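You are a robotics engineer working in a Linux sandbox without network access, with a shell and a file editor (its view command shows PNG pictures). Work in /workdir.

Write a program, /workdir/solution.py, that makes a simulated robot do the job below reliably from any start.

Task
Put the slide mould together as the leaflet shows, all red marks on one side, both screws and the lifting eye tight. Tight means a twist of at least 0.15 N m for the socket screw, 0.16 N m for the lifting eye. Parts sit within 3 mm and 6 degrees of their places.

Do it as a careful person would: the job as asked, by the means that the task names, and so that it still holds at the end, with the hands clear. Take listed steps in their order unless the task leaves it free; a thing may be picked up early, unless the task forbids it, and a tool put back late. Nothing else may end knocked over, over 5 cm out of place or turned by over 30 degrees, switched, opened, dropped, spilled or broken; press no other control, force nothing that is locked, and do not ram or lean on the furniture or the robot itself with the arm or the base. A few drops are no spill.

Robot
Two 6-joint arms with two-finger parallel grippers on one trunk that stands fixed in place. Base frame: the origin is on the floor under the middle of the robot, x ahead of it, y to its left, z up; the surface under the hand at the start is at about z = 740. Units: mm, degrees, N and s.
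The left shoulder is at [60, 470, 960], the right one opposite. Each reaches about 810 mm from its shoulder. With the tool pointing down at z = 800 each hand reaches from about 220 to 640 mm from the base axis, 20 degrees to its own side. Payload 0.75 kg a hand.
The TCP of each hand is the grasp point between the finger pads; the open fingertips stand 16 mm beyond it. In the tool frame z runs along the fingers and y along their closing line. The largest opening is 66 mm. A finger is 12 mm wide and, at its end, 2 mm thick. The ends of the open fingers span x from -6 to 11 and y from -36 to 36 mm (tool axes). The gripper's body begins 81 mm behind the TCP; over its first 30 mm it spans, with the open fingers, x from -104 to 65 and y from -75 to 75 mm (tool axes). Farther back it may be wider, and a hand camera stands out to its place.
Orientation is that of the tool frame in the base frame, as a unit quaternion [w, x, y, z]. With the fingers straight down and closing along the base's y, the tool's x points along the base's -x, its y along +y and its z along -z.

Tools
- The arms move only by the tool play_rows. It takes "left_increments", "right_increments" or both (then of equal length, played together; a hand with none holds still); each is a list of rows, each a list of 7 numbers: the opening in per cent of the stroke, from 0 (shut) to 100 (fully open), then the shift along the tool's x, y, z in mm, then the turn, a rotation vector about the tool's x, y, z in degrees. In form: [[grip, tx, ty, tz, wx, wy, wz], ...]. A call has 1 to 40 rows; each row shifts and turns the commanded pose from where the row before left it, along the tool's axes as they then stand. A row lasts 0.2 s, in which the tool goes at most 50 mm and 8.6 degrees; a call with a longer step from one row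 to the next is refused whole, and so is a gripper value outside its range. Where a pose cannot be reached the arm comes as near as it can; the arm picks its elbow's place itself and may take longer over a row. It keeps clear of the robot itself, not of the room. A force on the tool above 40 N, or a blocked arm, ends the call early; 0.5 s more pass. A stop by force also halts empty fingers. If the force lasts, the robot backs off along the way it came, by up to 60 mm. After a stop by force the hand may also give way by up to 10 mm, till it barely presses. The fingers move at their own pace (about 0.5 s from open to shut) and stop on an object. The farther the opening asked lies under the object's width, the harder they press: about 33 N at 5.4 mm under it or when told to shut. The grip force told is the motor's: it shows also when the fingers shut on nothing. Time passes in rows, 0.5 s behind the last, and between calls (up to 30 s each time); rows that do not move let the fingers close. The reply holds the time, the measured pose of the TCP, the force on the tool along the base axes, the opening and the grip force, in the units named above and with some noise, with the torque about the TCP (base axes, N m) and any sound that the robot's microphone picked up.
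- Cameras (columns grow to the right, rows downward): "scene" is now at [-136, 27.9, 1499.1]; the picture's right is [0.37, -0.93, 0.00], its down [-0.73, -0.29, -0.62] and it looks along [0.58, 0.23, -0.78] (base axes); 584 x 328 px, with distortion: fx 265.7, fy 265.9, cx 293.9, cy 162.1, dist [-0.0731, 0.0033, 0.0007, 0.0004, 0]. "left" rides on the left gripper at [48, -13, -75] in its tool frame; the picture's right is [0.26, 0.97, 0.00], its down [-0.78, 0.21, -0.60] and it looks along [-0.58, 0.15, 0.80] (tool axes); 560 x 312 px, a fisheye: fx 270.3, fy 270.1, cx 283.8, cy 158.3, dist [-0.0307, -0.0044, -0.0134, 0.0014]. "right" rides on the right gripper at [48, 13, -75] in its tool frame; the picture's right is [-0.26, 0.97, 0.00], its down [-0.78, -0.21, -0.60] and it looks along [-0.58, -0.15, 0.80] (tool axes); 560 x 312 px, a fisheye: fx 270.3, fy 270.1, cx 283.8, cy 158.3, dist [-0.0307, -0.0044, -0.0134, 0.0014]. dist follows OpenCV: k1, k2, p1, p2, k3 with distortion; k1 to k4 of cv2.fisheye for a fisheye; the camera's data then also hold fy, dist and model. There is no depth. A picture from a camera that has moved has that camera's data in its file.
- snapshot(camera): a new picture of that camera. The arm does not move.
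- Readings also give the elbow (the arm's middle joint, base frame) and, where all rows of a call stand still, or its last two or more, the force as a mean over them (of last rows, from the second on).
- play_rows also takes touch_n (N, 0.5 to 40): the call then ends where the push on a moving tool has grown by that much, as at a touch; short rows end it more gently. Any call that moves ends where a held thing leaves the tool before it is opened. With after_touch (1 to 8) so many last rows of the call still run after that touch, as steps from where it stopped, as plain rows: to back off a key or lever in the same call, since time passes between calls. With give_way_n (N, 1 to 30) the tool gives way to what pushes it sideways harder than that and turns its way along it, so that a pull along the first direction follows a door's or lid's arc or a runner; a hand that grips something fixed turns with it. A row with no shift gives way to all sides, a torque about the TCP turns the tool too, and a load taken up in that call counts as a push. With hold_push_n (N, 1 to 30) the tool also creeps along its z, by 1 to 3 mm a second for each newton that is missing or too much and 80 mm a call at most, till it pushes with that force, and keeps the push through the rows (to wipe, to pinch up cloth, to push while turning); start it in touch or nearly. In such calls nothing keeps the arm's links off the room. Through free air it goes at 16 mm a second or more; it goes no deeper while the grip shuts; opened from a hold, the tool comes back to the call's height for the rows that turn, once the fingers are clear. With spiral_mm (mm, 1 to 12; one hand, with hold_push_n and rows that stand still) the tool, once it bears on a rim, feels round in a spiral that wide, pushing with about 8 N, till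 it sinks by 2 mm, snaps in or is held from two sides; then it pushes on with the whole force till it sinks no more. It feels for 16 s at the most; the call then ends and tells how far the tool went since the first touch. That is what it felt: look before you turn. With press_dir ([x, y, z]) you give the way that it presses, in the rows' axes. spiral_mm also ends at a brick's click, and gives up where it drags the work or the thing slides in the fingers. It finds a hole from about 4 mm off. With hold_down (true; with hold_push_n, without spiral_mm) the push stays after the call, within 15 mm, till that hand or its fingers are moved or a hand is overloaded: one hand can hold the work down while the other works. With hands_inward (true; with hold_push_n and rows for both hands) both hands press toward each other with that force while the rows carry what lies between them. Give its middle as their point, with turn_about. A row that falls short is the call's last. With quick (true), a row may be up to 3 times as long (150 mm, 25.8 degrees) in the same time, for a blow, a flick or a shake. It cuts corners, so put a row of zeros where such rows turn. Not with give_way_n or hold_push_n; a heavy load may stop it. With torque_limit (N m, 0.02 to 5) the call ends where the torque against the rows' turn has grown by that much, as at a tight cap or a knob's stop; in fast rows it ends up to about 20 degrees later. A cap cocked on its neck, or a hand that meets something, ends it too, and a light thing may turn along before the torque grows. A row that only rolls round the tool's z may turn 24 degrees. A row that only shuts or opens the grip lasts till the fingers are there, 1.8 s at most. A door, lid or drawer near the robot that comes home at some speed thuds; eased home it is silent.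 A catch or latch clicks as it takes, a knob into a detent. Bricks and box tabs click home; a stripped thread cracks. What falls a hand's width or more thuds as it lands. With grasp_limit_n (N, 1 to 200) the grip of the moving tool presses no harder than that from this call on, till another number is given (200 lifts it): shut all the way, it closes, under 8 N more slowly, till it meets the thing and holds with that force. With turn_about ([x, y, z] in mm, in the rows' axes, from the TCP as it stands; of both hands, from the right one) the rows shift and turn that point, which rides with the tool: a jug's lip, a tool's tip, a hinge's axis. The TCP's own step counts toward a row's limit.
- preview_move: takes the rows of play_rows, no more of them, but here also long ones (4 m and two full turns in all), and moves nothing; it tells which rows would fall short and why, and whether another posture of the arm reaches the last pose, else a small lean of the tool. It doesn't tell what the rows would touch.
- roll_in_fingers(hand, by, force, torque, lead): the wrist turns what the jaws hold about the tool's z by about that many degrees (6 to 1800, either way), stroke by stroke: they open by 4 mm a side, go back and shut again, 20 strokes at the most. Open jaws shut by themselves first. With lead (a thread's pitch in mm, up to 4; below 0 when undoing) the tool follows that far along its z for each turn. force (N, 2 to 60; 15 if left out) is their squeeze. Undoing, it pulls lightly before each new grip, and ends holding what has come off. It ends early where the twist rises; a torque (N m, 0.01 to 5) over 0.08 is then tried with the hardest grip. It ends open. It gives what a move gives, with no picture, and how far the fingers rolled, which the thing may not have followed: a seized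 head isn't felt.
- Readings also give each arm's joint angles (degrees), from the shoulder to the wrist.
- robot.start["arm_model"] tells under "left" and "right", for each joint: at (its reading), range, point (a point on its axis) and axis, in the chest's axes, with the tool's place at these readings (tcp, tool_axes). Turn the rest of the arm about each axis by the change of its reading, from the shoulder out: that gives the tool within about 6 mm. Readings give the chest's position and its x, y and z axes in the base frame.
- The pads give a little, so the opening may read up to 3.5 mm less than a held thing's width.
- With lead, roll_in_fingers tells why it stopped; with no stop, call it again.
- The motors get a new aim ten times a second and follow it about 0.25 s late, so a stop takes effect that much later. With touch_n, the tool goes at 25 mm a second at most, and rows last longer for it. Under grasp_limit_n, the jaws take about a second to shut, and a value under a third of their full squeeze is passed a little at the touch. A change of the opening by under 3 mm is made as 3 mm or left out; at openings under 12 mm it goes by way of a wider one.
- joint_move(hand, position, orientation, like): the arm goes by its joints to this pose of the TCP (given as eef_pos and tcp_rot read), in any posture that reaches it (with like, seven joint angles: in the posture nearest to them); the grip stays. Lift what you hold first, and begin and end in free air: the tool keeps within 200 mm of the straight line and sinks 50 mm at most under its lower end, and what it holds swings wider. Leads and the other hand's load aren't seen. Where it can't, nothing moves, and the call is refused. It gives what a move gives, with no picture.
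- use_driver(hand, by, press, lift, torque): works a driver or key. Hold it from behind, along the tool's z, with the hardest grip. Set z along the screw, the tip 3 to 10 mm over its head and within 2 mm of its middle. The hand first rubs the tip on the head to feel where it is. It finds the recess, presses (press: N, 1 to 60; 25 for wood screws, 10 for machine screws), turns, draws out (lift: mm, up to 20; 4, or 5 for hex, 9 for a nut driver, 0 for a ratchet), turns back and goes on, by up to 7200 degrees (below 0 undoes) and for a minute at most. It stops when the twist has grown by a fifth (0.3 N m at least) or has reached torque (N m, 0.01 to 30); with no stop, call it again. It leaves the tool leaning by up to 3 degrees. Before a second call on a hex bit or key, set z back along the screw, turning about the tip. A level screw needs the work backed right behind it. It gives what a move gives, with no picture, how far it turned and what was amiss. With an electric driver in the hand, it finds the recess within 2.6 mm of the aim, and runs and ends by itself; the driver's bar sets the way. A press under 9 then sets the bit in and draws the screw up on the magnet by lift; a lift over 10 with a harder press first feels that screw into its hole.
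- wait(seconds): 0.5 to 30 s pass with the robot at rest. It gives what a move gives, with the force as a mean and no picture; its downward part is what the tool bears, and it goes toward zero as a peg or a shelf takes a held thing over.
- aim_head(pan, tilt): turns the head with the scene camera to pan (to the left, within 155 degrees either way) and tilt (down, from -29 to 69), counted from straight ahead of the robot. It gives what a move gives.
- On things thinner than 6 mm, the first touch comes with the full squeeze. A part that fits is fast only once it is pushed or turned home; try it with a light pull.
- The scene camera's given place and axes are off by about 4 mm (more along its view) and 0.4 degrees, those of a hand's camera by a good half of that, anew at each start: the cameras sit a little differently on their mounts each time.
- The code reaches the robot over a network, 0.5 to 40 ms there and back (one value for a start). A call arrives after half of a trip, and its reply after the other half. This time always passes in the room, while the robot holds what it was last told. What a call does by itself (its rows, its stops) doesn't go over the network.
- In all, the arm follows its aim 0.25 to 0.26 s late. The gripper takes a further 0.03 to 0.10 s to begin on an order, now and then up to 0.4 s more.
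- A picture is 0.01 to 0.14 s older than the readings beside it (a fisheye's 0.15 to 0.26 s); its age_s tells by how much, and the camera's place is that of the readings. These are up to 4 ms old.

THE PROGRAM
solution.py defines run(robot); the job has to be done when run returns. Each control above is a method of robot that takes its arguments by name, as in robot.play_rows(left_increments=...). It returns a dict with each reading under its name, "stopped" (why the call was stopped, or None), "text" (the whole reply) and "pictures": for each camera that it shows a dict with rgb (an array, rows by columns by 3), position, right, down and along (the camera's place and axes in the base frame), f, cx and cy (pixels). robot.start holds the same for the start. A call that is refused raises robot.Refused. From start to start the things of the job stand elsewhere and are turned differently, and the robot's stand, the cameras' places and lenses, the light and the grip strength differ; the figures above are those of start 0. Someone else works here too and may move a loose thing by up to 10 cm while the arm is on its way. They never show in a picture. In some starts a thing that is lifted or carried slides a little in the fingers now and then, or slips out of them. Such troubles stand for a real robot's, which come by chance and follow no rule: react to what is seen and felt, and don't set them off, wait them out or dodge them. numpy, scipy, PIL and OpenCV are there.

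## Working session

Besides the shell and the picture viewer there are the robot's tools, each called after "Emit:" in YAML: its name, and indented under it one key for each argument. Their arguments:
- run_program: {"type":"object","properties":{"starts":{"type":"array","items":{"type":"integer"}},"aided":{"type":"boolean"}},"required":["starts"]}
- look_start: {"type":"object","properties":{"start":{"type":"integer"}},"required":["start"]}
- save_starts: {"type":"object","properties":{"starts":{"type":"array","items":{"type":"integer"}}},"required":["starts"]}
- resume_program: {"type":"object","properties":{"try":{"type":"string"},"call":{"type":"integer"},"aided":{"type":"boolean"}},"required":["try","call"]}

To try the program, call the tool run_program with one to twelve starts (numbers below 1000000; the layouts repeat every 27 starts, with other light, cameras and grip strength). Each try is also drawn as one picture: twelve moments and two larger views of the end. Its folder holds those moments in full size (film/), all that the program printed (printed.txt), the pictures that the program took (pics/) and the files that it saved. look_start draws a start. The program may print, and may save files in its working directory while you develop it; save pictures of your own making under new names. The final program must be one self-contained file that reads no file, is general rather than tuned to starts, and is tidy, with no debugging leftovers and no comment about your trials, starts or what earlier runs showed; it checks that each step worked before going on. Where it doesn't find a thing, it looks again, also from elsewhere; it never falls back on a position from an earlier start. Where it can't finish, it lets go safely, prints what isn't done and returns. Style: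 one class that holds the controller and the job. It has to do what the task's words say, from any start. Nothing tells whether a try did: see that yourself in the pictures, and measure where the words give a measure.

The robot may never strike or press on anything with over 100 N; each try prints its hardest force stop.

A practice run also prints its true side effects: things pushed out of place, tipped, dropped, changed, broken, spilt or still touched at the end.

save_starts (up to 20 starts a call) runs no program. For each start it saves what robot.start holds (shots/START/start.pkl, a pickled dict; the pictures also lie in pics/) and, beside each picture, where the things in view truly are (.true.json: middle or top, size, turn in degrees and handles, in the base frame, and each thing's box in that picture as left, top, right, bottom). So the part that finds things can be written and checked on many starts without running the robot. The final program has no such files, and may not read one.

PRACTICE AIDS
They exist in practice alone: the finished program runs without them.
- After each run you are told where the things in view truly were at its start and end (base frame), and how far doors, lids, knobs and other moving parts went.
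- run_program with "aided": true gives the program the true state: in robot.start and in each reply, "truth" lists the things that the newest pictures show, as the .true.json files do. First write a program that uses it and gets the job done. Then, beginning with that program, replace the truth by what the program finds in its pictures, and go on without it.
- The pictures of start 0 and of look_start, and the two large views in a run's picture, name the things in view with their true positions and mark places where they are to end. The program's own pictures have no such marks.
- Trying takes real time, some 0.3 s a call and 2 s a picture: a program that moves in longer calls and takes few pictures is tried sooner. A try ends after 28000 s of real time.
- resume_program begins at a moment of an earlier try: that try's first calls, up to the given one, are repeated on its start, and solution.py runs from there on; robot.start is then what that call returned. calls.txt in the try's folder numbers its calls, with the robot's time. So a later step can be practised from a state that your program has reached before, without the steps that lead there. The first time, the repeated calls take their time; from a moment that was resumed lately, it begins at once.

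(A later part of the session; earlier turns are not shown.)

```bash
cd /workdir; sed -n 1,270p src/e_plan.py
```

```text
# ---------------------------------------------------------------- parts and how to hold them

PAD = 3.5
TIPS = np.array([(-1.4, 0, 16), (8.7, 0, 16)])
HOVER = 72.0
HOP_COST = 7.0
HAND_CORNERS = np.array([(x, side * y, z) for side in (1, -1) for x, y, z in (
    (16, 75, -81), (-16, 75, -81), (61, 18, -85), (56, 0, -72), (38, 45, -81), (-45, 45, -95), (-104, 25, -99),
    (-104, 25, -122))])


def finger_points(opening):
    """Points on the outside of both fingers, in the tool frame."""
    blade = [(x, opening / 2 + y, 16 - up) for up in (0, 3, 7, 13, 22, 36, 58)
             for x in np.linspace(-1.4 - 0.35 * up, 8.7 + 0.19 * up, 3 + up // 12) for y in (0, 1 + 0.42 * up)]
    knuckle = [(x, opening / 2 + 25, z) for x, z in ((28, -50), (0, -60), (-33, -70))]
    return np.vstack([np.array(blade + knuckle) * (1, side, 1) for side in (1, -1)])


def body_points():
    """Points on the gripper's body, camera and wrist, in the tool frame."""
    rail = [(x, y, z) for x in (-18, 18) for y in np.linspace(-76, 76, 9) for z in (-80, -110)]
    tail = [(x, y, np.interp(x, (-105, -45, -18), (-97, -93, -80))) for x in np.linspace(-105, -30, 5) for y in (-27, 0, 27)]
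    camera = [(x, y, z) for x, z in ((42, -72), (58, -71), (66, -88), (75, -130)) for y in (-30, 0, 30)]
    return np.vstack([HAND_CORNERS, rail, tail, camera] + [lifted(circle(0, 0, 50, 8), z) for z in (-160, -220)])


def new_grasp(point, azimuth, lean, width, floor=None, play=14, cost=0.0, depth=4.0, resting=False, firm=False):
    """A pose of the tool in a part's frame: the pads meet at point, or with their tips at the height floor.

    The tool leans about its closing line. play is how much wider than the part the jaws open.
    resting: the tips stand on what the part lies on. firm: a thread can be started with it.
    held is the tool's pose once the part hangs in the fingers."""
    axes = turn(Z * azimuth) @ turn(-Y * lean) @ DOWN
    pose = frame(np.array(point, float) - axes @ (PAD, 0, 16 - depth), axes)
    if floor is not None:
        pose = raised(pose, floor - carry(pose, TIPS)[:, 2].min())
    opening = min(STROKE, width + play)
    return Record(pose=pose, held=pose, width=width, opening=opening, cost=cost, resting=resting, firm=firm, rough=False,
                  short=max(0, -(floor or 0)), middle=np.array([PAD, 0, 16 - depth]),
                  fingers=np.vstack([finger_points(opening), finger_points(width)[::3]]),
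                  snug=finger_points(width + 4))


def upright_grasps(point, width, floor, scale, most, azimuths=(0,), cost=0.0, leans=None, **options):
    """Grasps from above with leans up to most; the risk of a lean grows with its square over scale."""
    return [new_grasp((*point, 0), azimuth, lean, width, floor, cost=cost + (lean / scale) ** 2, **options)
            for azimuth in azimuths for lean in leans or range(-most, most + 1, 6)]


def lying_grasps(height, width, azimuths=(0,), leans=(50, 56, 62, 76, 90, 110, 124, 130), cost=30.0, sides=(1, -1), **options):
    """Grasps across a part that lies on its side."""
    return [new_grasp((0, 0, height), azimuth, lean * side, width, cost=cost, **options)
            for azimuth in azimuths for lean in leans for side in sides]


def rough(grasps):
    """The same grasps, marked as too unsure to put a part into its seat with."""
    return [Record(**{**vars(grasp), 'rough': True}) for grasp in grasps]


def off_centre(grasps, aside, cost):
    """The same grasps with the jaws set aside along their closing line, so that they draw the part to them as they shut."""
    return [Record(**{**vars(grasp), 'pose': grasp.pose @ frame(aside * Y), 'cost': grasp.cost + cost}) for grasp in grasps]


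def wall_grasps(side):
    """Grasps on a long wall of the cavity plate, whose weight will wedge it askew between the fingers.

    The best are set askew from the start; the others keep the hand farther in over the plate."""
    wall = frame((3.5, 43.7 * side, 13))
    askew = shifted(wall, 1.5 * side * Y) @ frame(axes=turn(Z * 6 * side) @ turn(-X * 7 * side)) @ inverse(wall)
    droop = wall @ frame(axes=turn(-X * 2 * side)) @ inverse(wall)
    grasps = []
    for grasp, wide in zip(*(upright_grasps(wall[:2, 3], 34.5, 1, 5, 18, (0, 180), play=play) for play in (14, 32))):
        pose = askew @ grasp.pose
        grasp.pose = raised(pose, 0.6 - carry(pose, grasp.fingers)[:, 2].min())
        grasp.held = wide.held = droop @ grasp.pose
        grasp.cost += 2 * (pose[0, 0] < 0)
        grasps += [grasp] + off_centre([wide], -12 * side * np.sign(pose[1, 1]), 6 + 2 * (pose[0, 0] < 0))
    return grasps


def on_side(height, angle, middle):
    """The pose on the table of a part that lies on its side."""
    return frame((0, 0, height), turn(X * angle)) @ frame((0, 0, -middle))


def make_kinds():
    """Each kind of part: its colour, mass, grasps and the ways in which it can rest on the table."""
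    kinds = {}

    def add(name, colour, grasps=(), rests=(np.eye(4),), round_=False, mass=0.0):
        shape = SHAPES[name]
        points = np.vstack([solid.points for solid in shape.solids])
        kinds[name] = Record(name=name, shape=shape, colour=colour, grasps=grasps, rests=rests, round=round_,
                             mass=mass, marks=[marks_of(shape, colour, rest) for rest in rests],
                             points=points, middle=(points.min(0) + points.max(0)) / 2, large=np.ptp(points[:, 0]) > 100,
                             rim=np.vstack([points, shape.edges[::4, :3]]), crown=Z * points[:, 2].max(),
                             deck=0, sure=0.5, plain=0.3)

    both, upright = (0, 180), np.eye(4)
    add('base', 'grey')
    add('rack', 'any')
    across = upright_grasps((-5, 0), 52, 1.2, 7, 30, both)
    add('insert', 'light', across + off_centre(across, 4.5, 6) + off_centre(across, -4.5, 6)
        + upright_grasps((-65.4, 0), 17.3, 1.5, 14, 30, (90, 270), 12, play=10), mass=0.15)
    add('core', 'yellow', upright_grasps((0, 0), 42, 3, 9, 24, both, play=17)
        + rough(upright_grasps((0, 0), 42, 1.5, 9, 0, both, leans=(-48, -42, -36, -30, 30, 36, 42, 48), play=17))
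        + upright_grasps((0, 0), 42, 1.5, 9, 0, both, 40, (-36, -30, 30, 36), play=17), mass=0.68)
    add('top plate', 'light', upright_grasps((3, 0), 56, 13.5, 8, 24, both), mass=1.08)
    add('cavity plate', 'light', wall_grasps(1) + wall_grasps(-1), mass=1.39)
    add('pin', 'any', upright_grasps((0, 0), 12, 40, 9, 42) + rough(lying_grasps(36, 12, depth=2)),
        (upright, on_side(6, 90, 30)), True)
    add('screw', 'dark', upright_grasps((0, 0), 13, 45.5, 8, 30, firm=True) + lying_grasps(49, 13, depth=2),
        (upright, on_side(5.4, 86.8, 25)), True)
    add('washer', 'grey', upright_grasps((0, 0), 16, -2.5, 8, 30) + upright_grasps((0, 0), 16, 0, 2.5, 24, cost=2, resting=True),
        round_=True)
    for name, colour, width in (('size plug', 'yellow', 18), ('date plug', 'red', 14)):
        add(name, colour, upright_grasps((0, 0), width, 6.2, 7, 24, cost=1) + upright_grasps((0, 0), width, 2, 9, 30)
            + rough(lying_grasps(7, width, depth=2)), (upright, on_side(width / 2, 90, 5)), True)
    add('bush', 'dark', upright_grasps((0, 0), 24, 14, 10, 60) + rough(lying_grasps(19, 24)),
        (upright, on_side(12, 90, 15), on_side(12.75, 180, 12.75)), True)
    fallen = on_side(8, 101, 26)
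    add('eye', 'grey', upright_grasps((0, 0), 20, 11, 8, 24, both, play=10, resting=True, firm=True)
        + upright_grasps((0, 0), 7.6, 37, 12, 30, both, 9, play=22, firm=True)
        + lying_grasps(33, 36, (270,), range(51, 152, 10), 0, (1,), depth=5)
        + lying_grasps(33, 36, (90,), range(51, 152, 10), 0, (-1,), depth=5), (fallen,))
    for angle in range(-15, 200, 15):
        tube = carry(fallen, (13.2 * np.cos(np.radians(angle)), 0, 33 + 13.2 * np.sin(np.radians(angle))))
        for grasp in upright_grasps(tube[:2], 9.4, max(0.5, tube[2] - 5), 14, 0, (90 - angle, 270 - angle), 3,
                                    (-24, -12, 0, 12, 24, 34, 41, 45, 49), play=11, resting=tube[2] < 6):
            grasp.pose = grasp.held = inverse(fallen) @ grasp.pose
            kinds['eye'].grasps.append(grasp)

    for kind in kinds.values():
        kind.slack = (2, 1, 2, 4, 5, 2) if kind.large else (2, 1, 2, 1, 3, 0)
    kinds['eye'].slack, kinds['washer'].slack = (2, 1, 0.7, 4, 2, 3), (2, 1, 0.3, 0.5, 1, 0)
    kinds['rack'].deck = 22
    for name, height in (('base', 25), ('cavity plate', 26), ('top plate', 12)):
        kinds[name].deck = height
        kinds[name].marks[0].append(('red', 0.3, lifted(np.linspace((-76, -54), (-44, -54), 8), height)))
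    kinds['base'].marks[0].append(('light', -0.3, kinds['base'].marks[0][0][2][:20]))
    kinds['cavity plate'].marks[0].append(('grey', -0.4, lifted(np.linspace((-50, 0), (50, 0), 10), 20)))
    kinds['cavity plate'].crown = np.array([0, 44, 26])
    kinds['core'].crown[0] = DOME[0]
    kinds['core'].plain = 0.15
    kinds['eye'].sure = 0.4
    ring, hole, rim = (carry(fallen, np.insert(circle(0, 33, radius, 16), 1, 0, 1)) for radius in (14, 5, 24))
    stem = carry(fallen, [(0, 0, 2), (0, 0, 5), (0, 0, 8), (-7, 0, 13), (7, 0, 13)])
    beside = np.vstack([rim[:11], rim[14:], carry(fallen, [(-11, 0, 2), (11, 0, 2), (0, 0, -6)])])
    kinds['eye'].marks = [[('grey', 0.65, ring), ('grey', 0.35, stem), ('grey', -0.2, hole), ('grey', -0.4, beside),
                           ('grey', -0.6, lifted(circle(0, 0, 37), 4))]]
    kinds['washer'].marks[0][0] = ('grey', 1.0, lifted(circle(0, 0, 6.1), 1.6))
    kinds['washer'].marks[0].append(('grey', -0.3, lifted(circle(0, 0, 1.5, 5), 0)))
    kinds['rack'].marks = [[('dark', 0.2, np.array([(25, 0, 22), (75, 0, 22)]))]]
    return kinds


def new_seat(x, y, z, entry, short=0.0, spins=False, tight=False, thread=0.0):
    """A part's place on the base. It first meets the rim entry above that place, and is let go short above it.

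    spins: it may face any way. tight: the jaws have little room. thread: how far it is screwed in from there."""
    return Record(place=frame((x, y, z)), entry=entry, short=short, spins=spins, tight=tight, thread=thread)


KINDS = make_kinds()
BODY_POINTS = body_points()
RACKED = ([('pin', (x, 50, 4)) for x in (-75, -25, 25, 75)] + [('screw', (x, 0, 4)) for x in (-75, -25)]
          + [('washer', (x, -52, 30)) for x in (-75, -25)] + [('size plug', (25, -50, 22)), ('date plug', (75, -50, 22))])
STEPS = ([('insert', new_seat(0, 0, 25, 8)), ('size plug', new_seat(-49, 0, 25, 9, 4, True)),
          ('date plug', new_seat(18, 0, 25, 9, 4, True))]
         + [('pin', new_seat(x, y, 5, 20, 0, True)) for x, y in PIN_HOLES]
         + [('cavity plate', new_seat(0, 0, 25, 43, 6)), ('core', new_seat(0, 0, 42, 6.5, tight=True)),
            ('top plate', new_seat(0, 0, 51, 17)), ('eye', new_seat(*EYE_HOLE, 57.5, 5.5, 0, True, thread=5.5)),
            ('bush', new_seat(*BUSH_HOLE, 52, 11, 0, True))]
         + [('washer', new_seat(x, y, 63, 0, 0.7, True)) for x, y in SCREW_HOLES]
         + [('screw', new_seat(x, y, 24, 40.6, 0, True, thread=4.4)) for x, y in SCREW_HOLES])
EYE_STAND = new_seat(*BUSH_HOLE, 52, 11, 0, True)

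# ---------------------------------------------------------------- room

CELL = 2.0
MAP_X, MAP_Y = np.arange(0, 900, CELL), np.arange(-700, 850, CELL)
SWEEP = [np.array([x, y, TABLE]) for y in (-250, -50, 150, 350, 520) for x in (310, 530)]


def disc(diameter):
    cells = 2 * int(round(diameter / CELL / 2)) + 1
    return cv2.getStructuringElement(cv2.MORPH_ELLIPSE, (cells, cells))


def cells_of(points):
    return (np.clip(np.round((points[..., 0] - MAP_X[0]) / CELL), 0, len(MAP_X) - 1).astype(int),
            np.clip(np.round((points[..., 1] - MAP_Y[0]) / CELL), 0, len(MAP_Y) - 1).astype(int))


def outline_of(points):
    return cv2.convexHull(np.c_[cells_of(points)[::-1]].astype(np.int32))


def table_map(view, known):
    """What the scene picture shows besides the table and known bodies: wide areas, and all that needs a wide berth."""
    strange = sample(view, view.colours['any'] * uncovered(view, known), grid(MAP_X, MAP_Y, TABLE + 4)) > 0.5
    strange = strange.astype(np.uint8)
    for body in known:
        cv2.fillConvexPoly(strange, outline_of(carry(body.pose, body.kind.points)), 0)
    wide = cv2.morphologyEx(cv2.morphologyEx(strange, cv2.MORPH_CLOSE, disc(8)), cv2.MORPH_OPEN, disc(56))
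    front = cv2.dilate(wide * (MAP_X < 270)[:, None], disc(8)) > 0
    strange[front & ~np.roll(front, -16, 0)] = 0
    return wide > 0, strange > 0


def back_wall(wide):
    """Heights over the table of the leaflets, which lean back from where the bare table ends."""
    behind = wide & (np.cumsum(~wide & (MAP_X > TRUNK_FRONT)[:, None], 0) * CELL > 175)
    behind = cv2.morphologyEx(np.maximum.accumulate(behind, 0).astype(np.uint8), cv2.MORPH_OPEN, np.ones((1, 61)))
    return np.minimum(270, np.cumsum(behind, 0) * CELL * 1.5 + 10 * behind)


def heights_of(bodies, wall):
    """A height map of the leaflets and some bodies."""
    tops = (TABLE + wall).astype(np.float32)
    for body in bodies:
        for solid in body.shape.solids:
            points = carry(body.pose, solid.points)
            layer = np.zeros_like(tops)
            cv2.fillConvexPoly(layer, outline_of(points), points[:, 2].max())
            np.maximum(tops, layer, out=tops)
    return tops


def new_room(bodies, wall, clutter):
    """Height maps of all that stands about, grown a little (near), more (wide) and much (far).

    free tells how far each place is from anything, known or not."""
    tops = heights_of(bodies, wall)
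    taken = (tops > TABLE + 0.5) | (cv2.dilate(clutter.astype(np.uint8), np.ones((31, 31))) > 0)
    return Record(near=cv2.dilate(tops, disc(4)), wide=cv2.dilate(tops, disc(12)), far=cv2.dilate(tops, np.ones((21, 21))),
                  free=cv2.distanceTransform((~taken).astype(np.uint8), cv2.DIST_L2, 3).clip(0, 500) * CELL)


def headroom(tops, poses, points):
    """For each pose, how high the lowest of the points is over a height map."""
    there = spread_over(poses, points)
    return (there[..., 2] - tops[cells_of(there)]).min(-1)


def trunk_gap(arm, poses, points):
    """For each pose of the tool, how far the hand and the points keep from the trunk, truly and as the robot reckons."""
    gaps = np.full(len(poses), 50.0)
    near = (poses[:, 0, 3] < TRUNK_FRONT + 220) & (poses[:, 2, 3] < TRUNK_TOP + 100)
    if near.any():
        there = spread_over(np.array([poses[near], as_read(arm, poses[near])]), np.vstack([points, HAND_CORNERS]))
        true, read = np.maximum(there[..., 0] - TRUNK_FRONT, there[..., 2] - TRUNK_TOP).min(-1)
        gaps[near] = np.minimum(true + 4, read)
    return gaps


def clearance(arm, room, poses, points):
    """For each pose of the tool, how far the hand and the points keep from all that stands about."""
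    return np.minimum(headroom(room.wide, poses, np.vstack([points, BODY_POINTS])), trunk_gap(arm, poses, points) + 4)


def posture_costs(arm, tools):
    """How awkward each pose of the tool is for an arm; infinite where it is out of reach."""
    joints, spare = solve(arm, tools)
    cost = (4 * ramp(spare, 30, 6) + 20 * ramp(spare, 6, -2) + 3 * ramp(joints[..., 4], 35, 15) + 3 * ramp(np.abs(joints[..., 3]), 70, 160)
            + np.abs(joints[..., 5]) / 180 + 3 * ramp(np.abs(joints[..., 5]), 145, 165))
    good = (spare > 0) & (joints[..., 4] > 15) & (joints[..., 4] < 119) & (np.abs(joints[..., [3, 5]]) < 165).all(-1)
```

```bash
cd /workdir; sed -n 271,520p src/e_plan.py
```

```text
    return np.where(good, cost, np.inf)


def tool_costs(arm, room, tools, fingers, rise, tight=False):
    """The risk of having the tool at each of many poses, from which it must be able to rise."""
    costs = np.where(tools[:, 2, 2] < -0.4, posture_costs(arm, tools), np.inf)
    reached = np.flatnonzero(np.isfinite(costs))
    tools = tools[reached]
    sunk = -headroom(room.near, tools, fingers) - (6 if tight else 0)
    gap, trunk = headroom(room.wide, tools, BODY_POINTS), trunk_gap(arm, tools, fingers[::2])
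    bad = (spread_over(tools, fingers)[..., 2].min(-1) < TABLE - 0.6) | (sunk > 4.5) | (gap < -3)
    bad |= (solve(arm, raised_all(tools, rise))[1] < 3) | (trunk < 0)
    extra = (4 * np.clip(sunk - 0.6, 0, None) + 2 * (headroom(room.wide, tools, fingers) < -0.6)
             + 3 * np.clip(5 - gap, 0, None) + 2 * (headroom(room.far, tools, BODY_POINTS) < 10)
             + 3 * ramp(trunk, 16, 6) + 10 * ramp(trunk, 6, 0))
    costs[reached] += np.where(bad, np.inf, extra)
    return costs


def grasp_costs(arm, room, poses, grasp, seat, putting):
    """The risk of taking or putting a part with a grasp at each of many poses, on the table or in a seat."""
    if putting and seat and (grasp.rough or seat.thread and not grasp.firm):
        return np.full(len(poses), np.inf)
    tools = poses @ (grasp.held if putting else grasp.pose)
    tools[:, 2, 3] += max(seat.short if seat else 0, grasp.short) if putting else 0
    tight = bool(seat and seat.tight)
    costs = tool_costs(arm, room, tools, grasp.snug if tight else grasp.fingers, lift_from(seat), tight)
    return costs + 6 * ramp(solve(arm, tools)[1], 25, 6) if putting and seat else costs


def lift_from(seat):
    """How far a part is lifted straight up from its seat, or from the table."""
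    return max(45, seat.entry + 25 if seat else 0)


def spins_of(pose, step=15):
    return np.array([pose @ flat(0, 0, 0, angle) for angle in range(0, 360, step)])


def new_station(poses, seat=None, cost=0.0):
    """A place for a part, with all the poses that are as good as each other there."""
    return Record(poses=np.array(poses), seat=seat, cost=cost)


def table_stations(kind, room, rests, remotenesses, spacing=30):
    """Free places on the table where a part can be put down on its way: the best by each measure of remoteness."""
    places = grid(np.arange(240, 560, spacing / 2), np.arange(-400, 640, spacing / 2), TABLE).reshape(-1, 3)
    free = room.free[cells_of(places)]
    narrow = np.ptp(kind.points[:, 1]) / 2
    places, free = places[free > narrow + 7], free[free > narrow + 7]
    chosen, left = [], np.ones(len(places), bool)
    for remoteness in remotenesses:
        most = len(chosen) + 12600 / spacing ** 2
        for index in np.argsort(remoteness(places) - 1.5 * np.minimum(free, narrow + 40)):
            if len(chosen) < most and left[index]:
                chosen.append(places[index])
                left &= np.linalg.norm(places - places[index], axis=1) > spacing - 2
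    stations = []
    for rest in rests:
        spinning = kind.round and abs(rest[2, 2]) > 0.9
        for place in chosen:
            for yaw in [0] if spinning else range(0, 360, 15):
                pose = flat(*place, yaw) @ rest
                gap = room.free[cells_of(carry(pose, kind.rim))].min()
                if gap > 6:
                    poses = spins_of(pose, 15 if spinning else 90) if kind.round else [pose]
                    stations.append(new_station(poses, cost=4 * ramp(gap, 35, 6)))
    return stations


def distance_from(*points, least=0):
    """A measure of remoteness: how far places are from the farthest of some points, or least if that is more."""
    return lambda places: np.max([np.linalg.norm(places[:, :2] - point[:2], axis=1) for point in points], 0).clip(least)


def stations_for(kind, pose, arms, room, spacing):
    """Where a part may be put down: between the arms, or a plate near where it lies; the core by the left arm, too."""
    left, right = (arm.root[:3, 3] for arm in arms)
    if kind.name.endswith('plate'):
        return table_stations(kind, room, kind.rests, [distance_from(pose[:3, 3])], spacing)
    further = [distance_from(left, right + 140 * Y), distance_from(left, least=380)] if kind.name == 'core' else []
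    rests = kind.rests[:1 if pose[2, 2] > 0.9 else 2]
    return table_stations(kind, room, rests, [distance_from(left, right, least=450), *further], spacing)


def load_of(kind, hold):
    return Record(place=carry(hold, kind.middle), mass=kind.mass)


def slides_of(room, rim):
    """The shifts over the table for which a part with this rim has room."""
    shifts = np.array([[turn(Z * angle) @ X * length for length in range(10, 160, 10)] for angle in range(0, 360, 15)])
    gaps = room.free[cells_of(shifts[:, :, None] + rim)].min(-1)
    return shifts[np.minimum.accumulate(gaps, 1) >= min(6, room.free[cells_of(rim)].min())]


def best_slide(arm, room, tool):
    """The shift over the table that best eases the lifting of the part which the tool has just gripped."""
    shifts = np.vstack([0 * Z, slides_of(room, carry(tool @ arm.hold, arm.part.kind.rim))])
    tools = np.array([shifted(tool, shift) for shift in shifts])
    costs = np.maximum(strain(arm, tools, arm.load), LIFTABLE - 0.7) + np.linalg.norm(shifts, axis=1) / 500
    costs[1:] += tool_costs(arm, room, tools[1:], arm.grasp.snug, 45) / 30
    return shifts[costs.argmin()]


def slide_relief(kind, room, station, arm):
    """About how much strain (N m) sliding a part from a station can take off an arm's shoulder."""
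    pose = station.poses[0]
    inward = unit((arm.root - pose)[:3, 3] * (1, 1, 0))
    return 0 if station.seat else 0.02 * np.max(slides_of(room, carry(pose, kind.rim)) @ inward, initial=0)


def best_routes(kind, arms, room, stations):
    """For each arm and grasp that can take a part at the first station, the first hop on its least risky way to the last."""
    options = [(arm, number, grasp) for arm in arms for number, grasp in enumerate(kind.grasps)]
    costs = np.full((len(stations), len(options)), np.inf)
    choice = np.zeros(costs.shape, int)
    groups = {}
    for index, station in enumerate(stations):
        groups.setdefault((index > 0, id(station.seat), len(station.poses)), []).append(index)
    for members in groups.values():
        poses = np.concatenate([stations[index].poses for index in members])
        for column, (arm, _, grasp) in enumerate(options):
            table = grasp_costs(arm, room, poses, grasp, stations[members[0]].seat, members[0] > 0)
            table = table.reshape(len(members), -1)
            costs[members, column], choice[members, column] = table.min(1), table.argmin(1)
    fee = np.array([HOP_COST + grasp.cost for _, _, grasp in options])
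    leaving = costs.copy()
    leaving[1:, [grasp.short > 0 for _, _, grasp in options]] = np.inf
    relief = {arm.name: slide_relief(kind, room, stations[0], arm) for arm in arms}
    for column, (arm, _, grasp) in enumerate(options if kind.mass > 0.5 else []):
        tools = np.array([station.poses[index] for station, index in zip(stations, choice[:, column])]) @ grasp.held
        torques = strain(arm, tools, load_of(kind, inverse(grasp.held)))
        torques[0] -= relief[arm.name]
        leaving[:, column] += 5 * ramp(torques, LIFTABLE - 1, LIFTABLE) + 50 * ramp(torques, LIFTABLE, LIFTABLE + 2)
    remaining = np.full(len(stations), np.inf)
    for _ in range(5):
        remaining[0], remaining[-1] = np.inf, 0
        arrivals = costs + (remaining + [station.cost for station in stations])[:, None]
        totals = leaving + fee + arrivals.min(0)
        remaining = totals.min(1)
    return [Record(arm=arm, number=number, grasp=grasp, cost=totals[0, column], seat=stations[end].seat,
                   start=stations[0].poses[choice[0, column]], end=stations[end].poses[choice[end, column]])
            for column, ((arm, number, grasp), end) in enumerate(zip(options, arrivals.argmin(0)))
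            if np.isfinite(totals[0, column])]


# ---------------------------------------------------------------- ways through the air


def bulk(arm):
    """Points, in the tool frame, on the fingers and on what they hold."""
    held = [carry(arm.hold, arm.part.kind.points[::1 + len(arm.part.kind.points) // 200])] if arm.part else []
    return np.vstack([finger_points(arm.opening_read if arm.part else arm.opening)[::2]] + held)


def way_to(arm, room, start, end):
    """Joint angles for a way from one pose of the tool to another: up, across and down again."""
    points = bulk(arm)
    far = np.linalg.norm((start - end)[:2, 3]) > 130
    heavy = bool(arm.load and arm.load.mass > 0.5)
    wanted = 35 if arm.part and arm.part.kind.large else 14
    best = None
    for level in (80, 110, 140, 180, 230) if far else (0, 40, 80, 110, 140, 180):
        ends = [within_reach(arm, raised(pose, max(0, TABLE + level - carry(pose, points)[:, 2].min())), 8)
                if carry(pose, points)[:, 2].min() < TABLE + level - 3 else pose for pose in (start, end)]
        joints, spare = solve(arm, np.array(ends), 5)
        if spare.min() < 0:
            continue
        change = joints[1] - joints[0]
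        count = int(np.abs(change * (1, 1, 1, 0.7, 0.7, 0.6)).max() / (2.2 if heavy else 3.6)) + 2
        share = (0.5 - 0.5 * np.cos(np.linspace(0, np.pi, count + 1)))[1:, None]
        for lead in (0, 1, -1):
            across = joints[0] + change * (share + lead * share * (1 - share) * (1, -1, -1, 0, -1, 0))
            gaps = clearance(arm, room, np.array(ends + [pose_at(arm, angles) for angles in across]), points)
            gap = min(gaps[2:].min() - min(wanted, gaps[:2].min() - 4), 0) - 0.01 * max(0, wanted - gaps[:2].min()) * far
            if best is None or gap > best[0]:
                best = gap, ends, across
        if best[0] == 0:
            break
    if best is None:
        raise RuntimeError(f'the {arm.name} arm cannot reach there')
    _, ends, across = best
    up = [joint_path(arm, straight(arm, start, ends[0], 18))] if ends[0] is not start else []
    down = [joint_path(arm, straight(arm, ends[1], end, 18))] if ends[1] is not end else []
    return np.vstack(up + [across] + down)


def longest_run(costs, most):
    """First and last index of the cheapest stretch of finite costs, at most so long; longer is much better."""
    best = (np.inf, 0, 0)
    for first in range(len(costs)):
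        for last in range(first + 3, min(len(costs), first + most + 1)):
            stretch = costs[first:last + 1]
            best = min(best, (stretch.max() / 2 + stretch.mean() + 90 / (last - first), first, last))
    return best


def strokes_at(arm, room, foot, eye):
    """Poses of the tool, ten degrees apart and clockwise, for a stroke on a screw or the eye that starts at foot.

    They are at the height for its last turns; fall is how much higher they are for its first.
    On a screw the closing line stays level. The eye's round bar lets the tool roll about a leaning axis."""
    radial = heading(foot - arm.root[:3, 3])
    opening, best = (48 if eye else 19), None
    for lean in range(0, 37, 6) if eye else range(-36, 37, 6):
        if eye:
            leaning = turn(Z * radial) @ turn(-Y * lean) @ DOWN
            turns = [leaning @ turn(Z * roll) for roll in range(-180, 181, 10)]
            poses = np.array([frame(foot + 41.5 * Z - axes @ (2.5, 0, 6), axes) for axes in turns])
        else:
            hold = new_grasp((0, 0, 0), 0, lean, 13, 42.2).pose
            poses = np.array([flat(*foot, radial - angle) @ hold for angle in range(-180, 181, 10)])
        cost, first, last = longest_run(tool_costs(arm, room, poses, finger_points(opening), 20), 19 if eye else 15)
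        if eye and last - first < 19:
            continue
        if np.isfinite(cost) and (best is None or cost + (lean / 9) ** 2 < best.cost):
            best = Record(arm=arm, cost=cost + (lean / 9) ** 2, poses=poses[first:last + 1], opening=opening, lean=lean,
                          width=7.6 if eye else 13, fall=4.5 * eye)
    return best


def first_stroke(arm, room, start, foot):
    """Joint angles that turn a firmly held part clockwise about its own upright axis, as far as there is room."""
    poses = np.array([flat(*foot, -angle) @ frame(-foot) @ start for angle in range(0, 181, 10)])
    joints, spare = solve(arm, poses)
    good = (spare > 4) & (headroom(room.near, poses, BODY_POINTS) > 2) & (np.abs(joints[:, 5] - joints[0, 5]) < 200)
    good &= np.abs(joints[:, 5] - arm.zeros[5]) < 167
    return joints[:max(1, np.argmin(np.r_[good, False]))]


def way_back(arm, start, poses):
    """Joint angles that take the open fingers back along a stroke, to its first pose."""
    joints = joint_path(arm, poses)
    here = joint_path(arm, [start])[0]
    nearest = np.abs(joints[:, 5] - here[5]).argmin()
    count = int(np.abs(joints[nearest] - here).max() / 8) + 1
    middle = carry(poses[nearest], (PAD, 0, 12))
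    lead_in = [pose_at(arm, here + (joints[nearest] - here) * (index + 1) / count) for index in range(count)]
    lead_in = [shifted(pose, middle - carry(pose, (PAD, 0, 12))) for pose in lead_in[:-1]]
    return np.vstack(([joint_path(arm, lead_in)] if lead_in else []) + [joints[nearest::-1]])


def sweep_of(arm, start, end):
    """By how many degrees the tool has turned clockwise, seen from above, between two sets of joint angles."""
    headings = [heading(pose_at(arm, start + (end - start) * share)[:3, 1]) for share in np.linspace(0, 1, 6)]
    return -sum((b - a + 180) % 360 - 180 for a, b in zip(headings, headings[1:]))
```

```bash
cd /workdir; sed -n 1,400p src/f_job.py
```

```text
# ---------------------------------------------------------------- the job

TABLE_AREA = (170, 760, -440, 660)
NUDGE = 125.0
TRIES = 14
RISKY = 45.0
OUT_OF_REACH = 'out of reach'
PITCH = 1.25
TWISTS = {'screw': (0.21, 0.16), 'eye': (0.24, 0.2)}
SLIPS = ([(0, 0, 0, 0, 4), (0, 0, 0, 0, 9), (7, 0, 0, 0, 6), (-7, 0, 0, 0, 6), (0, 0, 0, -5, 4), (0, 0, 0, 5, 4),
          (0, 5, 0, 0, 6), (0, -5, 0, 0, 6), (0, 0, 0, -10, 4), (0, 0, 0, 11, 4), (0, 0, 7, 0, 5), (0, 0, -7, 0, 5)]
         + [(pitch, 0, 0, 0, 6) for pitch in (15, -15, 26, -26)])
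WASHER_SLIPS = [(0, 0, aside, 0, 2) for aside in (0, 2.5, -2.5, 5, -5, 7.5, -7.5)]
PECKS = [(0, 0, False)] * 2 + [(1.4, 0, False), (-1.4, 0, False), (0, 1.4, False), (0, -1.4, False)] + [(0, 0, True)] * 3
ROCKING = [(ahead, aside, 0) for aside in (0, 1.5, -1.5, 3, -3) for ahead in (3.5, -3.5)]
RUN_UP = np.array([0.45, 0.7, 0.7, 0.9, 0.9, 0.9])
SURVEY = {'left': [('base', 0, 0), ('base', 0, -70), ('base', 0, 70), ('top plate', 0, 0), ('cavity plate', -15, 0),
                   ('top plate', 15, 60)],
          'right': [('rack', 0, 0), ('rack', 0, 70), ('rack', -15, -70), ('core', -10, 0), ('base', 20, 0),
                    ('base', 20, 60)]}


def new_thing(name, on=None, place=None):
    """It stands at place on another thing, or on the table; pose is None while it is held or lost.

    A lost part was last at the point last, and may have dropped into one of its homes."""
    return Record(name=name, kind=KINDS[name], shape=SHAPES[name], pose=None, on=on, place=place, seat=None, last=None,
                  homes=[], tried=[], turned=0.0, stuck=False, done=False)


def square(point, half):
    return point[0] - half, point[0] + half, point[1] - half, point[1] + half


def coloured(view, kind, pose):
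    """Tells whether a picture lacks grey where a yellow or red part would be."""
    grey = sample(view, view.colours['grey'], carry(pose, kind.marks[0][0][2])[None]).mean()
    return kind.colour not in ('yellow', 'red') or grey < 0.6


def middle_of(thing, pose=None):
    return carry(thing.pose if pose is None else pose, thing.kind.middle)


class MouldJob:
    """Works the robot's arms and cameras, and puts the slide mould together with them."""

    def __init__(self, robot):
        self.robot, self.now = robot, robot.start
        self.arms = [new_arm('left', 1), new_arm('right', -1)]
        self.things = [new_thing(name) for name in ('base', 'top plate', 'cavity plate', 'core', 'rack', 'insert', 'bush', 'eye')]
        self.base, self.rack = self.thing('base'), self.thing('rack')
        self.things += [new_thing(name, self.rack, frame(place)) for name, place in RACKED]
        self.wall = np.zeros((len(MAP_X), len(MAP_Y)))
        self.offside = self.clutter = self.wall > 0
        self.scene, self.calibrated = None, False

    # ------------------------------------------------------------ readings and moves

    def call(self, tool, **options):
        reply = getattr(self.robot, tool)(**options)
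        if 'time_s' in reply:
            self.now = reply
        self.record(tool, options, reply)  #D
        return reply

    def reading(self, arm, name):
        return self.now[f'{arm.name}_{name}']

    def told_pose(self, arm):
        return pose_of(self.reading(arm, 'eef_pos'), self.reading(arm, 'tcp_rot'))

    def joints(self, arm):
        """The joint angles as read; the tool's pose tells them more finely than their own readings."""
        joints, spare = solve(arm.told, self.told_pose(arm))
        return joints if spare > 0.5 else np.delete(self.reading(arm, 'joint angles'), 2)

    def tool(self, arm):
        """Where the tool truly is."""
        return pose_at(arm, self.joints(arm) + arm.zeros)

    def sync(self, arm):
        """Sets the command, which is no longer known after a stop, to a pose at which the arm stays where it is."""
        joints = self.joints(arm)
        aim = joints - (lag_terms(arm, joints, np.zeros(6)) * arm.lag).sum(1)
        pose = pose_at(arm.told, aim)
        position, orientation = pose[:3, 3].round(1), np.roll(Rotation.from_matrix(pose[:3, :3]).as_quat(), 1).round(3)
        try:
            self.call('joint_move', hand=arm.name, position=position.tolist(), orientation=orientation.tolist(),
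                      like=np.insert(aim, 2, 0).tolist())
            arm.aim, arm.command = aim, pose_of(position, orientation)
        except self.robot.Refused:
            self.log('  sync refused')  #D
            arm.aim, arm.command = joints, self.told_pose(arm)

    def play(self, arm, aims=(), still=0, **options):
        """Takes the command through joint angles, then holds it for some rows. Gives why it was stopped, or None.

        The robot rounds rows to tenths, so each row makes up for the rounding of the one before."""
        if arm.aim is None:
            self.sync(arm)
        steps = []
        for joints in aims:
            start, end = arm.command, pose_at(arm.told, joints)
            step = step_between(start, end)
            count = int(max(np.linalg.norm(step[:3]) / 48, np.linalg.norm(step[3:]) / 8.3)) + 1
            for index in range(count):
                steps.append(step_between(arm.command, between(start, end, (index + 1) / count)).round(1).tolist())
                arm.command = moved(arm.command, np.array(steps[-1]))
        rows = [[100 * arm.opening / STROKE, *step] for step in steps + [[0] * 6] * still]
        aim, arm.aim = [arm.aim, *aims][-1], None
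        for first in range(0, len(rows), 40):
            reply = self.call('play_rows', **{f'{arm.name}_increments': rows[first:first + 40]}, **options)
            stop = reply['stopped'] or (OUT_OF_REACH if OUT_OF_REACH in reply['text'] else None)
            if stop or 'hold_push_n' in options:
                for other in self.arms:
                    other.aim = None
                self.sync(arm)
                if arm.part and 'left the tool' in str(stop):
                    self.miss(arm)
                return stop
        arm.aim = aim
        return None

    def glide(self, arm, path, free=True, **options):
        """Takes the arm through true joint angles, ahead of its lag. In free air it learns that lag, and must get there."""
        if arm.aim is None:
            self.sync(arm)
        here, goal = self.joints(arm), pose_at(arm, path[-1])
        if arm.load and arm.load.mass > 0.5:
            eased = spare_shoulder(arm, here + arm.zeros, path)
            gaps = [clearance(arm, self.room(), np.array([pose_at(arm, joints) for joints in way]), bulk(arm)) for way in (path, eased)]
            if free and (gaps[1] < np.minimum(0, gaps[0] - 6)).any():
                raise RuntimeError(f'the {arm.part.name} is too heavy to be carried there')
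            path = eased
        lag, run, aims = here - arm.aim, np.zeros(6), []
        for joints in path - arm.zeros:
            change = joints - here
            run = np.where(change * run >= 0, run + change, change)
            expected = (lag_terms(arm, joints, np.sign(change)) * arm.lag).sum(1)
            lag = lag + (expected - lag) * (1 - np.exp(-np.abs(change) / 0.2))
            aims.append(joints - lag)
            here = joints
        arm.parked = False
        stop = self.play(arm, aims, **options)
        self.note_lag(arm, here, run, free and not stop)  #D
        if free and stop and (stop != OUT_OF_REACH or np.linalg.norm((self.tool(arm) - goal)[:3, 3]) > 12):
            raise RuntimeError(f'the {arm.name} arm did not get there: {stop}')
        if free and not stop:
            learn_lag(arm, here, run, self.joints(arm) - arm.aim)
        return stop

    def sink(self, arm, level, lag=None):
        """Goes on straight down to a level, with the lag that the joints have had on the way down, or have now."""
        start, lag = self.tool(arm), self.joints(arm) - arm.aim if lag is None else lag
        self.play(arm, joint_path(arm, straight(arm, start, raised(start, level - start[2, 3]), 3)) - arm.zeros - lag)

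    def line(self, arm, pose, step=15, **options):
        return self.glide(arm, joint_path(arm, straight(arm, self.tool(arm), pose, step)), **options)

    def rise(self, arm, height):
        """Goes straight up, slowly at first."""
        start = self.tool(arm)
        self.line(arm, raised(start, 10), 4, free=False)
        self.line(arm, raised(start, height), 8)

    def travel(self, arm, pose):
        """Takes the tool to a pose, over all that stands in its way, with the other arm parked."""
        for other in self.arms:
            if other is not arm:
                self.park(other)
        self.glide(arm, way_to(arm, self.room(), self.tool(arm), pose))

    def park(self, arm):
        if not arm.parked:
            self.glide(arm, way_to(arm, self.room(), self.tool(arm), arm.park))
            arm.parked = True

    def grip(self, arm, opening):
        """Moves the fingers, and gives the opening that they come to."""
        arm.opening = opening
        for _ in range(3):
            if not self.play(arm, still=3):
                break
        return self.reading(arm, 'opening')

    def pinch(self, arm):
        """Shuts the fingers while their tips press lightly on what a thin part lies on."""
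        rows = [[100 * arm.opening / STROKE] + [0] * 6] * 6 + [[0] * 7] * 5
        self.call('play_rows', **{f'{arm.name}_increments': rows}, hold_push_n=6, press_dir=self.down(arm))
        arm.aim = None
        return self.grip(arm, 0)

    def down(self, arm):
        """Straight down, in the tool's axes."""
        return (-self.told_pose(arm)[2, :3]).tolist()

    def seek(self, arm, force):
        """Feels for a hole in a spiral, pressing straight down."""
        self.play(arm, still=10, hold_push_n=force, spiral_mm=4, press_dir=self.down(arm))

    # ------------------------------------------------------------ what stands where

    def thing(self, name):
        return next(thing for thing in self.things if thing.name == name)

    def riders(self, thing):
        return [other for other in self.things if other.on is thing]

    def standing(self, but=None):
        """The things whose places are known, leaving out one and what it carries."""
        return [thing for thing in self.things
                if thing.pose is not None and (but is None or (thing is not but and thing.on is not but))]

    def room(self, but=None):
        return new_room(self.standing(but), self.wall, self.clutter)

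    def settle(self, thing, pose):
        """Notes where a thing is, and with it all that it carries. None: its place isn't known."""
        if pose is not None and thing.kind.large and thing.on is None:
            pose = flat(*pose[:2, 3], TABLE, yaw_of(pose))
        thing.pose = pose
        for rider in self.riders(thing):
            rider.pose = None if pose is None else pose @ rider.place

    def lodge(self, part, home):
        """Notes that a part stands at a place on another thing."""
        part.on, part.place, part.seat = home.on, home.place, home.seat
        self.settle(part, home.on.pose @ home.place)

    def uproot(self, thing):
        """Notes that a thing is no longer where it was."""
        thing.last = thing.pose[:3, 3]
        thing.homes = [Record(on=thing.on, place=thing.place, seat=thing.seat)] if thing.on else []
        thing.on = thing.seat = None
        self.settle(thing, None)

    def miss(self, arm):
        """Notes that the held part has gone."""
        part, arm.part, arm.load = arm.part, None, None
        part.last = carry(self.tool(arm), arm.hold[:3, 3])
        raise RuntimeError(f'the {part.name} slipped out of the fingers')

    # ------------------------------------------------------------ looking

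    def look(self, arm):
        """A picture from a hand's camera. The first ones tell, by the fingers, how the camera is mounted."""
        self.call('wait', seconds=0.5)
        view = new_view(self.call('snapshot', camera=arm.name)['pictures'][arm.name])
        arm.opening_read = self.reading(arm, 'opening')
        if len(arm.mounts) < 6 and not arm.part:
            told = view.pose = inverse(self.told_pose(arm)) @ view.pose
            fingers = new_body(finger_shape(arm.opening_read), np.eye(4))
            found = fit(view, [fingers], told, (2, 2, 3.5, 0.25, 0.25, 0.25), 6)
            arm.mounts.append((found.score, step_between(found.pose, told)))
            best = max(score for score, _ in arm.mounts)
            arm.mount = moved(told, np.median([step for score, step in arm.mounts if score > best - 0.08], 0))
            self.log('mount', arm.name, found.score, arm.mounts[-1][1])  #D
        arm.view = view
        self.note_view(arm, view)  #D
        return aimed(arm, self.tool(arm), arm.opening_read)

    def look_at(self, arms, tools_of, bodies):
        """Looks at some bodies from the first safe pose, among those offered for each arm, that shows them well."""
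        room, offers = self.room(), []
        for arm in arms:
            points = bulk(arm)
            for rank, tool in enumerate(tools_of(arm)):
                tool = within_reach(arm, tool)
                cost = posture_costs(arm, tool)
                if np.isfinite(cost) and clearance(arm, room, tool[None], points)[0] > (8 if self.calibrated else 40):
                    view = aimed(arm, tool, max(arm.opening, arm.opening_read if arm.part else 0))
                    others = self.near(bodies[0].pose[:3, 3]) + [body for body in bodies if not hasattr(body, 'kind')]
                    shown = sum(len(visible(view, body, others)) for body in bodies)
                    offers.append((shown, rank + 0.3 * cost + arm.parked, arm, tool))
        if not offers:
            raise RuntimeError('there is no place from which to look')
        most = max(offer[0] for offer in offers)
        _, _, arm, tool = min((offer for offer in offers if offer[0] >= 0.7 * most), key=lambda offer: offer[1])
        self.travel(arm, tool)
        return self.look(arm)

    def look_over(self, arms, body, point, distance, rolls=(0, 80, -80)):
        """Looks at a body from well above it."""
        return self.look_at(arms, lambda arm: viewpoints(arm, point, distance, (0, -20, 20, 40, 55), rolls), [body])

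    def near(self, point, but=None):
        return [thing for thing in self.standing(but)
                if np.linalg.norm(thing.pose[:2, 3] - point[:2]) < (300 if thing.kind.large else 150)]

    def measure(self, view, thing, pose, doubt, spread=None):
        """Fits a thing, with all that it carries, to a picture, starting from a pose."""
        kind, lying = thing.kind, spread is None and not thing.kind.large
        if lying:
            grazing = ramp(angle_between(view.pose[:3, 3] - pose[:3, 3], Z), 50, 70)
            spread = (5, 5, 2 * grazing, 0, 0, 0 if kind.round and abs(pose[2, 2]) > 0.9 else 10)
        elif spread is None and not view.fisheye:
            spread = (5, 5, 0 if self.calibrated else 5, 0, 0, 4)
        elif spread is None:
            spread = (5, 5, 1.5, 0.3, 0.3, 3) if self.calibrated else (12, 12, 12, 4, 4, 4)
        tinted = thing.name == 'eye' and pose[2, 2] < 0.7
        bodies = [new_body(SHAPES['grey of the eye'] if tinted else kind.shape, pose)]
        bodies += [new_body(rider.shape, pose @ rider.place) for rider in self.riders(thing)]
        origin = frame(middle_of(thing, pose))
        found = fit(view, bodies, origin, spread, doubt, self.near(origin[:3, 3], thing), tinted)
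        found.pose = found.pose @ inverse(origin) @ pose
        if lying:
            found.pose[2, 3] = pose[2, 3]
        return found

    def marks(self, thing, rest):
        """The colours by which a thing shows: on the rack, those of its parts; on the base, those of its highest plate."""
        riders = self.riders(thing)
        plates = [rider for rider in riders if rider.name.endswith('plate')]
        if plates:
            plate = max(plates, key=lambda rider: rider.place[2, 3])
            return [(colour, weight, points if colour == 'any' else carry(plate.place, points))
                    for colour, weight, points in plate.kind.marks[0]]
        marks = list(thing.kind.marks[rest])
        for rider in riders if thing is self.rack else []:
            for colour, weight, points in rider.kind.marks[0]:
                points = carry(rider.place, points)
                share = {'pin': 0.05, 'washer': 0.1, 'screw': 0.2}.get(rider.name, 0.25)
                marks.append((colour, weight * share, points[points[:, 2] > 22][:10]))
        return [mark for mark in marks if len(mark[2])]

    def grounds(self, thing, area):
        """The level places within an area on which a thing may lie: the table and, for a small part, the large things."""
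        grounds = [new_ground(area, self.standing(thing), blind=lambda places: self.wall[cells_of(places)] > 25,
                              allowed=lambda places: thing.kind.large | (places[..., 0] < 270) | ~self.offside[cells_of(places)])]
        large = [other for other in self.standing(thing) if other.kind.deck and not thing.kind.large]
        tops = heights_of(large, self.wall)
        for other in large:
            floor, points = other.pose[2, 3] + other.kind.deck, carry(other.pose, other.kind.points)
            low, high = np.maximum(points.min(0)[:2], area[::2]), np.minimum(points.max(0)[:2], area[1::2])
            if (low < high).all():
                others = [body for body in self.standing(thing)
                          if body is not other and carry(body.pose, body.kind.crown)[2] > floor + 1]
                grounds.append(new_ground((low[0], high[0], low[1], high[1]), others, floor, other.on or other,
                                          lambda places: np.abs(tops[cells_of(places)] - places[..., 2]) < 1))
        return grounds

    def guesses(self, view, thing, area, count=3):
        """Where, within an area, a picture may show a thing; the likeliest first."""
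        kind, found = thing.kind, []
        for index, rest in enumerate(kind.rests):
            long = np.ptp(carry(rest, kind.points)[:, :2], axis=0).max() > 50
            turns = [0] if kind.round and abs(rest[2, 2]) > 0.9 else range(0, 360, 5 if long else 15)
            pitch = 3 if kind.large else 1.25 if view.fisheye else 2
            for ground in self.grounds(thing, area):
                for colour, pose in spot(view, self.marks(thing, index), ground, turns, pitch, 2 if ground.on else count):
                    found.append(self.measure(view, thing, pose @ rest, 2.5 * pitch))
                    found[-1].colour, found[-1].on = colour, ground.on
        found.sort(key=lambda guess: -guess.score * (2 if view.fisheye else 1) - guess.colour)
        self.note_guesses(view, thing, found)  #D
        return found

    def adopt(self, thing, guess):
        """Notes that a thing lies where a guess has it."""
        thing.on, thing.place = guess.on, guess.on and inverse(guess.on.pose) @ guess.pose
        self.settle(thing, guess.pose)

    def track(self, view, thing, widely=True):
        """Tells whether a picture shows a thing at its known place or, widely, as far off as someone may have moved it."""
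        found = self.measure(view, thing, thing.pose, 5)
        found.on = None
        self.note_fit('track', view, thing, found)  #D
        if found.score < thing.kind.sure + 0.15 and widely:
            for guess in self.guesses(view, thing, square(thing.pose[:3, 3], NUDGE)):
                likely = not thing.kind.large or angle_between(guess.pose[:3, 0], thing.pose[:3, 0]) < 60
                if likely and guess.score > found.score + 0.05 and guess.colour > thing.kind.plain / 2:
                    found = guess
        if found.score > thing.kind.sure:
            self.adopt(thing, found)
        return found.score > thing.kind.sure

    def keep_up_with(self, view, arm, thing):
        """Tracks a thing in a close picture, and else in one from farther off. Tells whether the close one did."""
        if self.track(view, thing):
            return True
        if not self.track(self.look_over([arm], thing, middle_of(thing), 300), thing):
            self.uproot(thing)
            raise RuntimeError(f'the {thing.name} is not where it was')
        return False

    def sight(self, view, part):
        """Tells whether a picture shows a part on the thing that carries it, and notes just where."""
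        found = self.measure(view, part, part.pose, 3, (2, 2, 0, 0, 0, 0 if part.kind.round else 6))
        self.note_fit('sight', view, part, found)  #D
        if found.score > 0.35:
            part.pose, part.place = found.pose, inverse(part.on.pose) @ found.pose
        return found.score > 0.35

    def inspect(self, part, felt=False):
        """Looks how a part lies at its noted place on the base or the rack; tells whether it is there.

        A washer may not show on the bright plate. felt says that it was between the fingers till they opened there."""
        kind, carrier, seat = part.kind, part.on, part.seat
        nominal = seat.place @ flat(0, 0, 0, yaw_of(part.place) * seat.spins) if seat else part.place
        spread = (0.7, 0.7, 4, 0, 0, 0) if kind.round else (2, 2, 4, 2, 2, 2) if kind.large else (0.7, 0.7, 4, 1, 1, 15)
```

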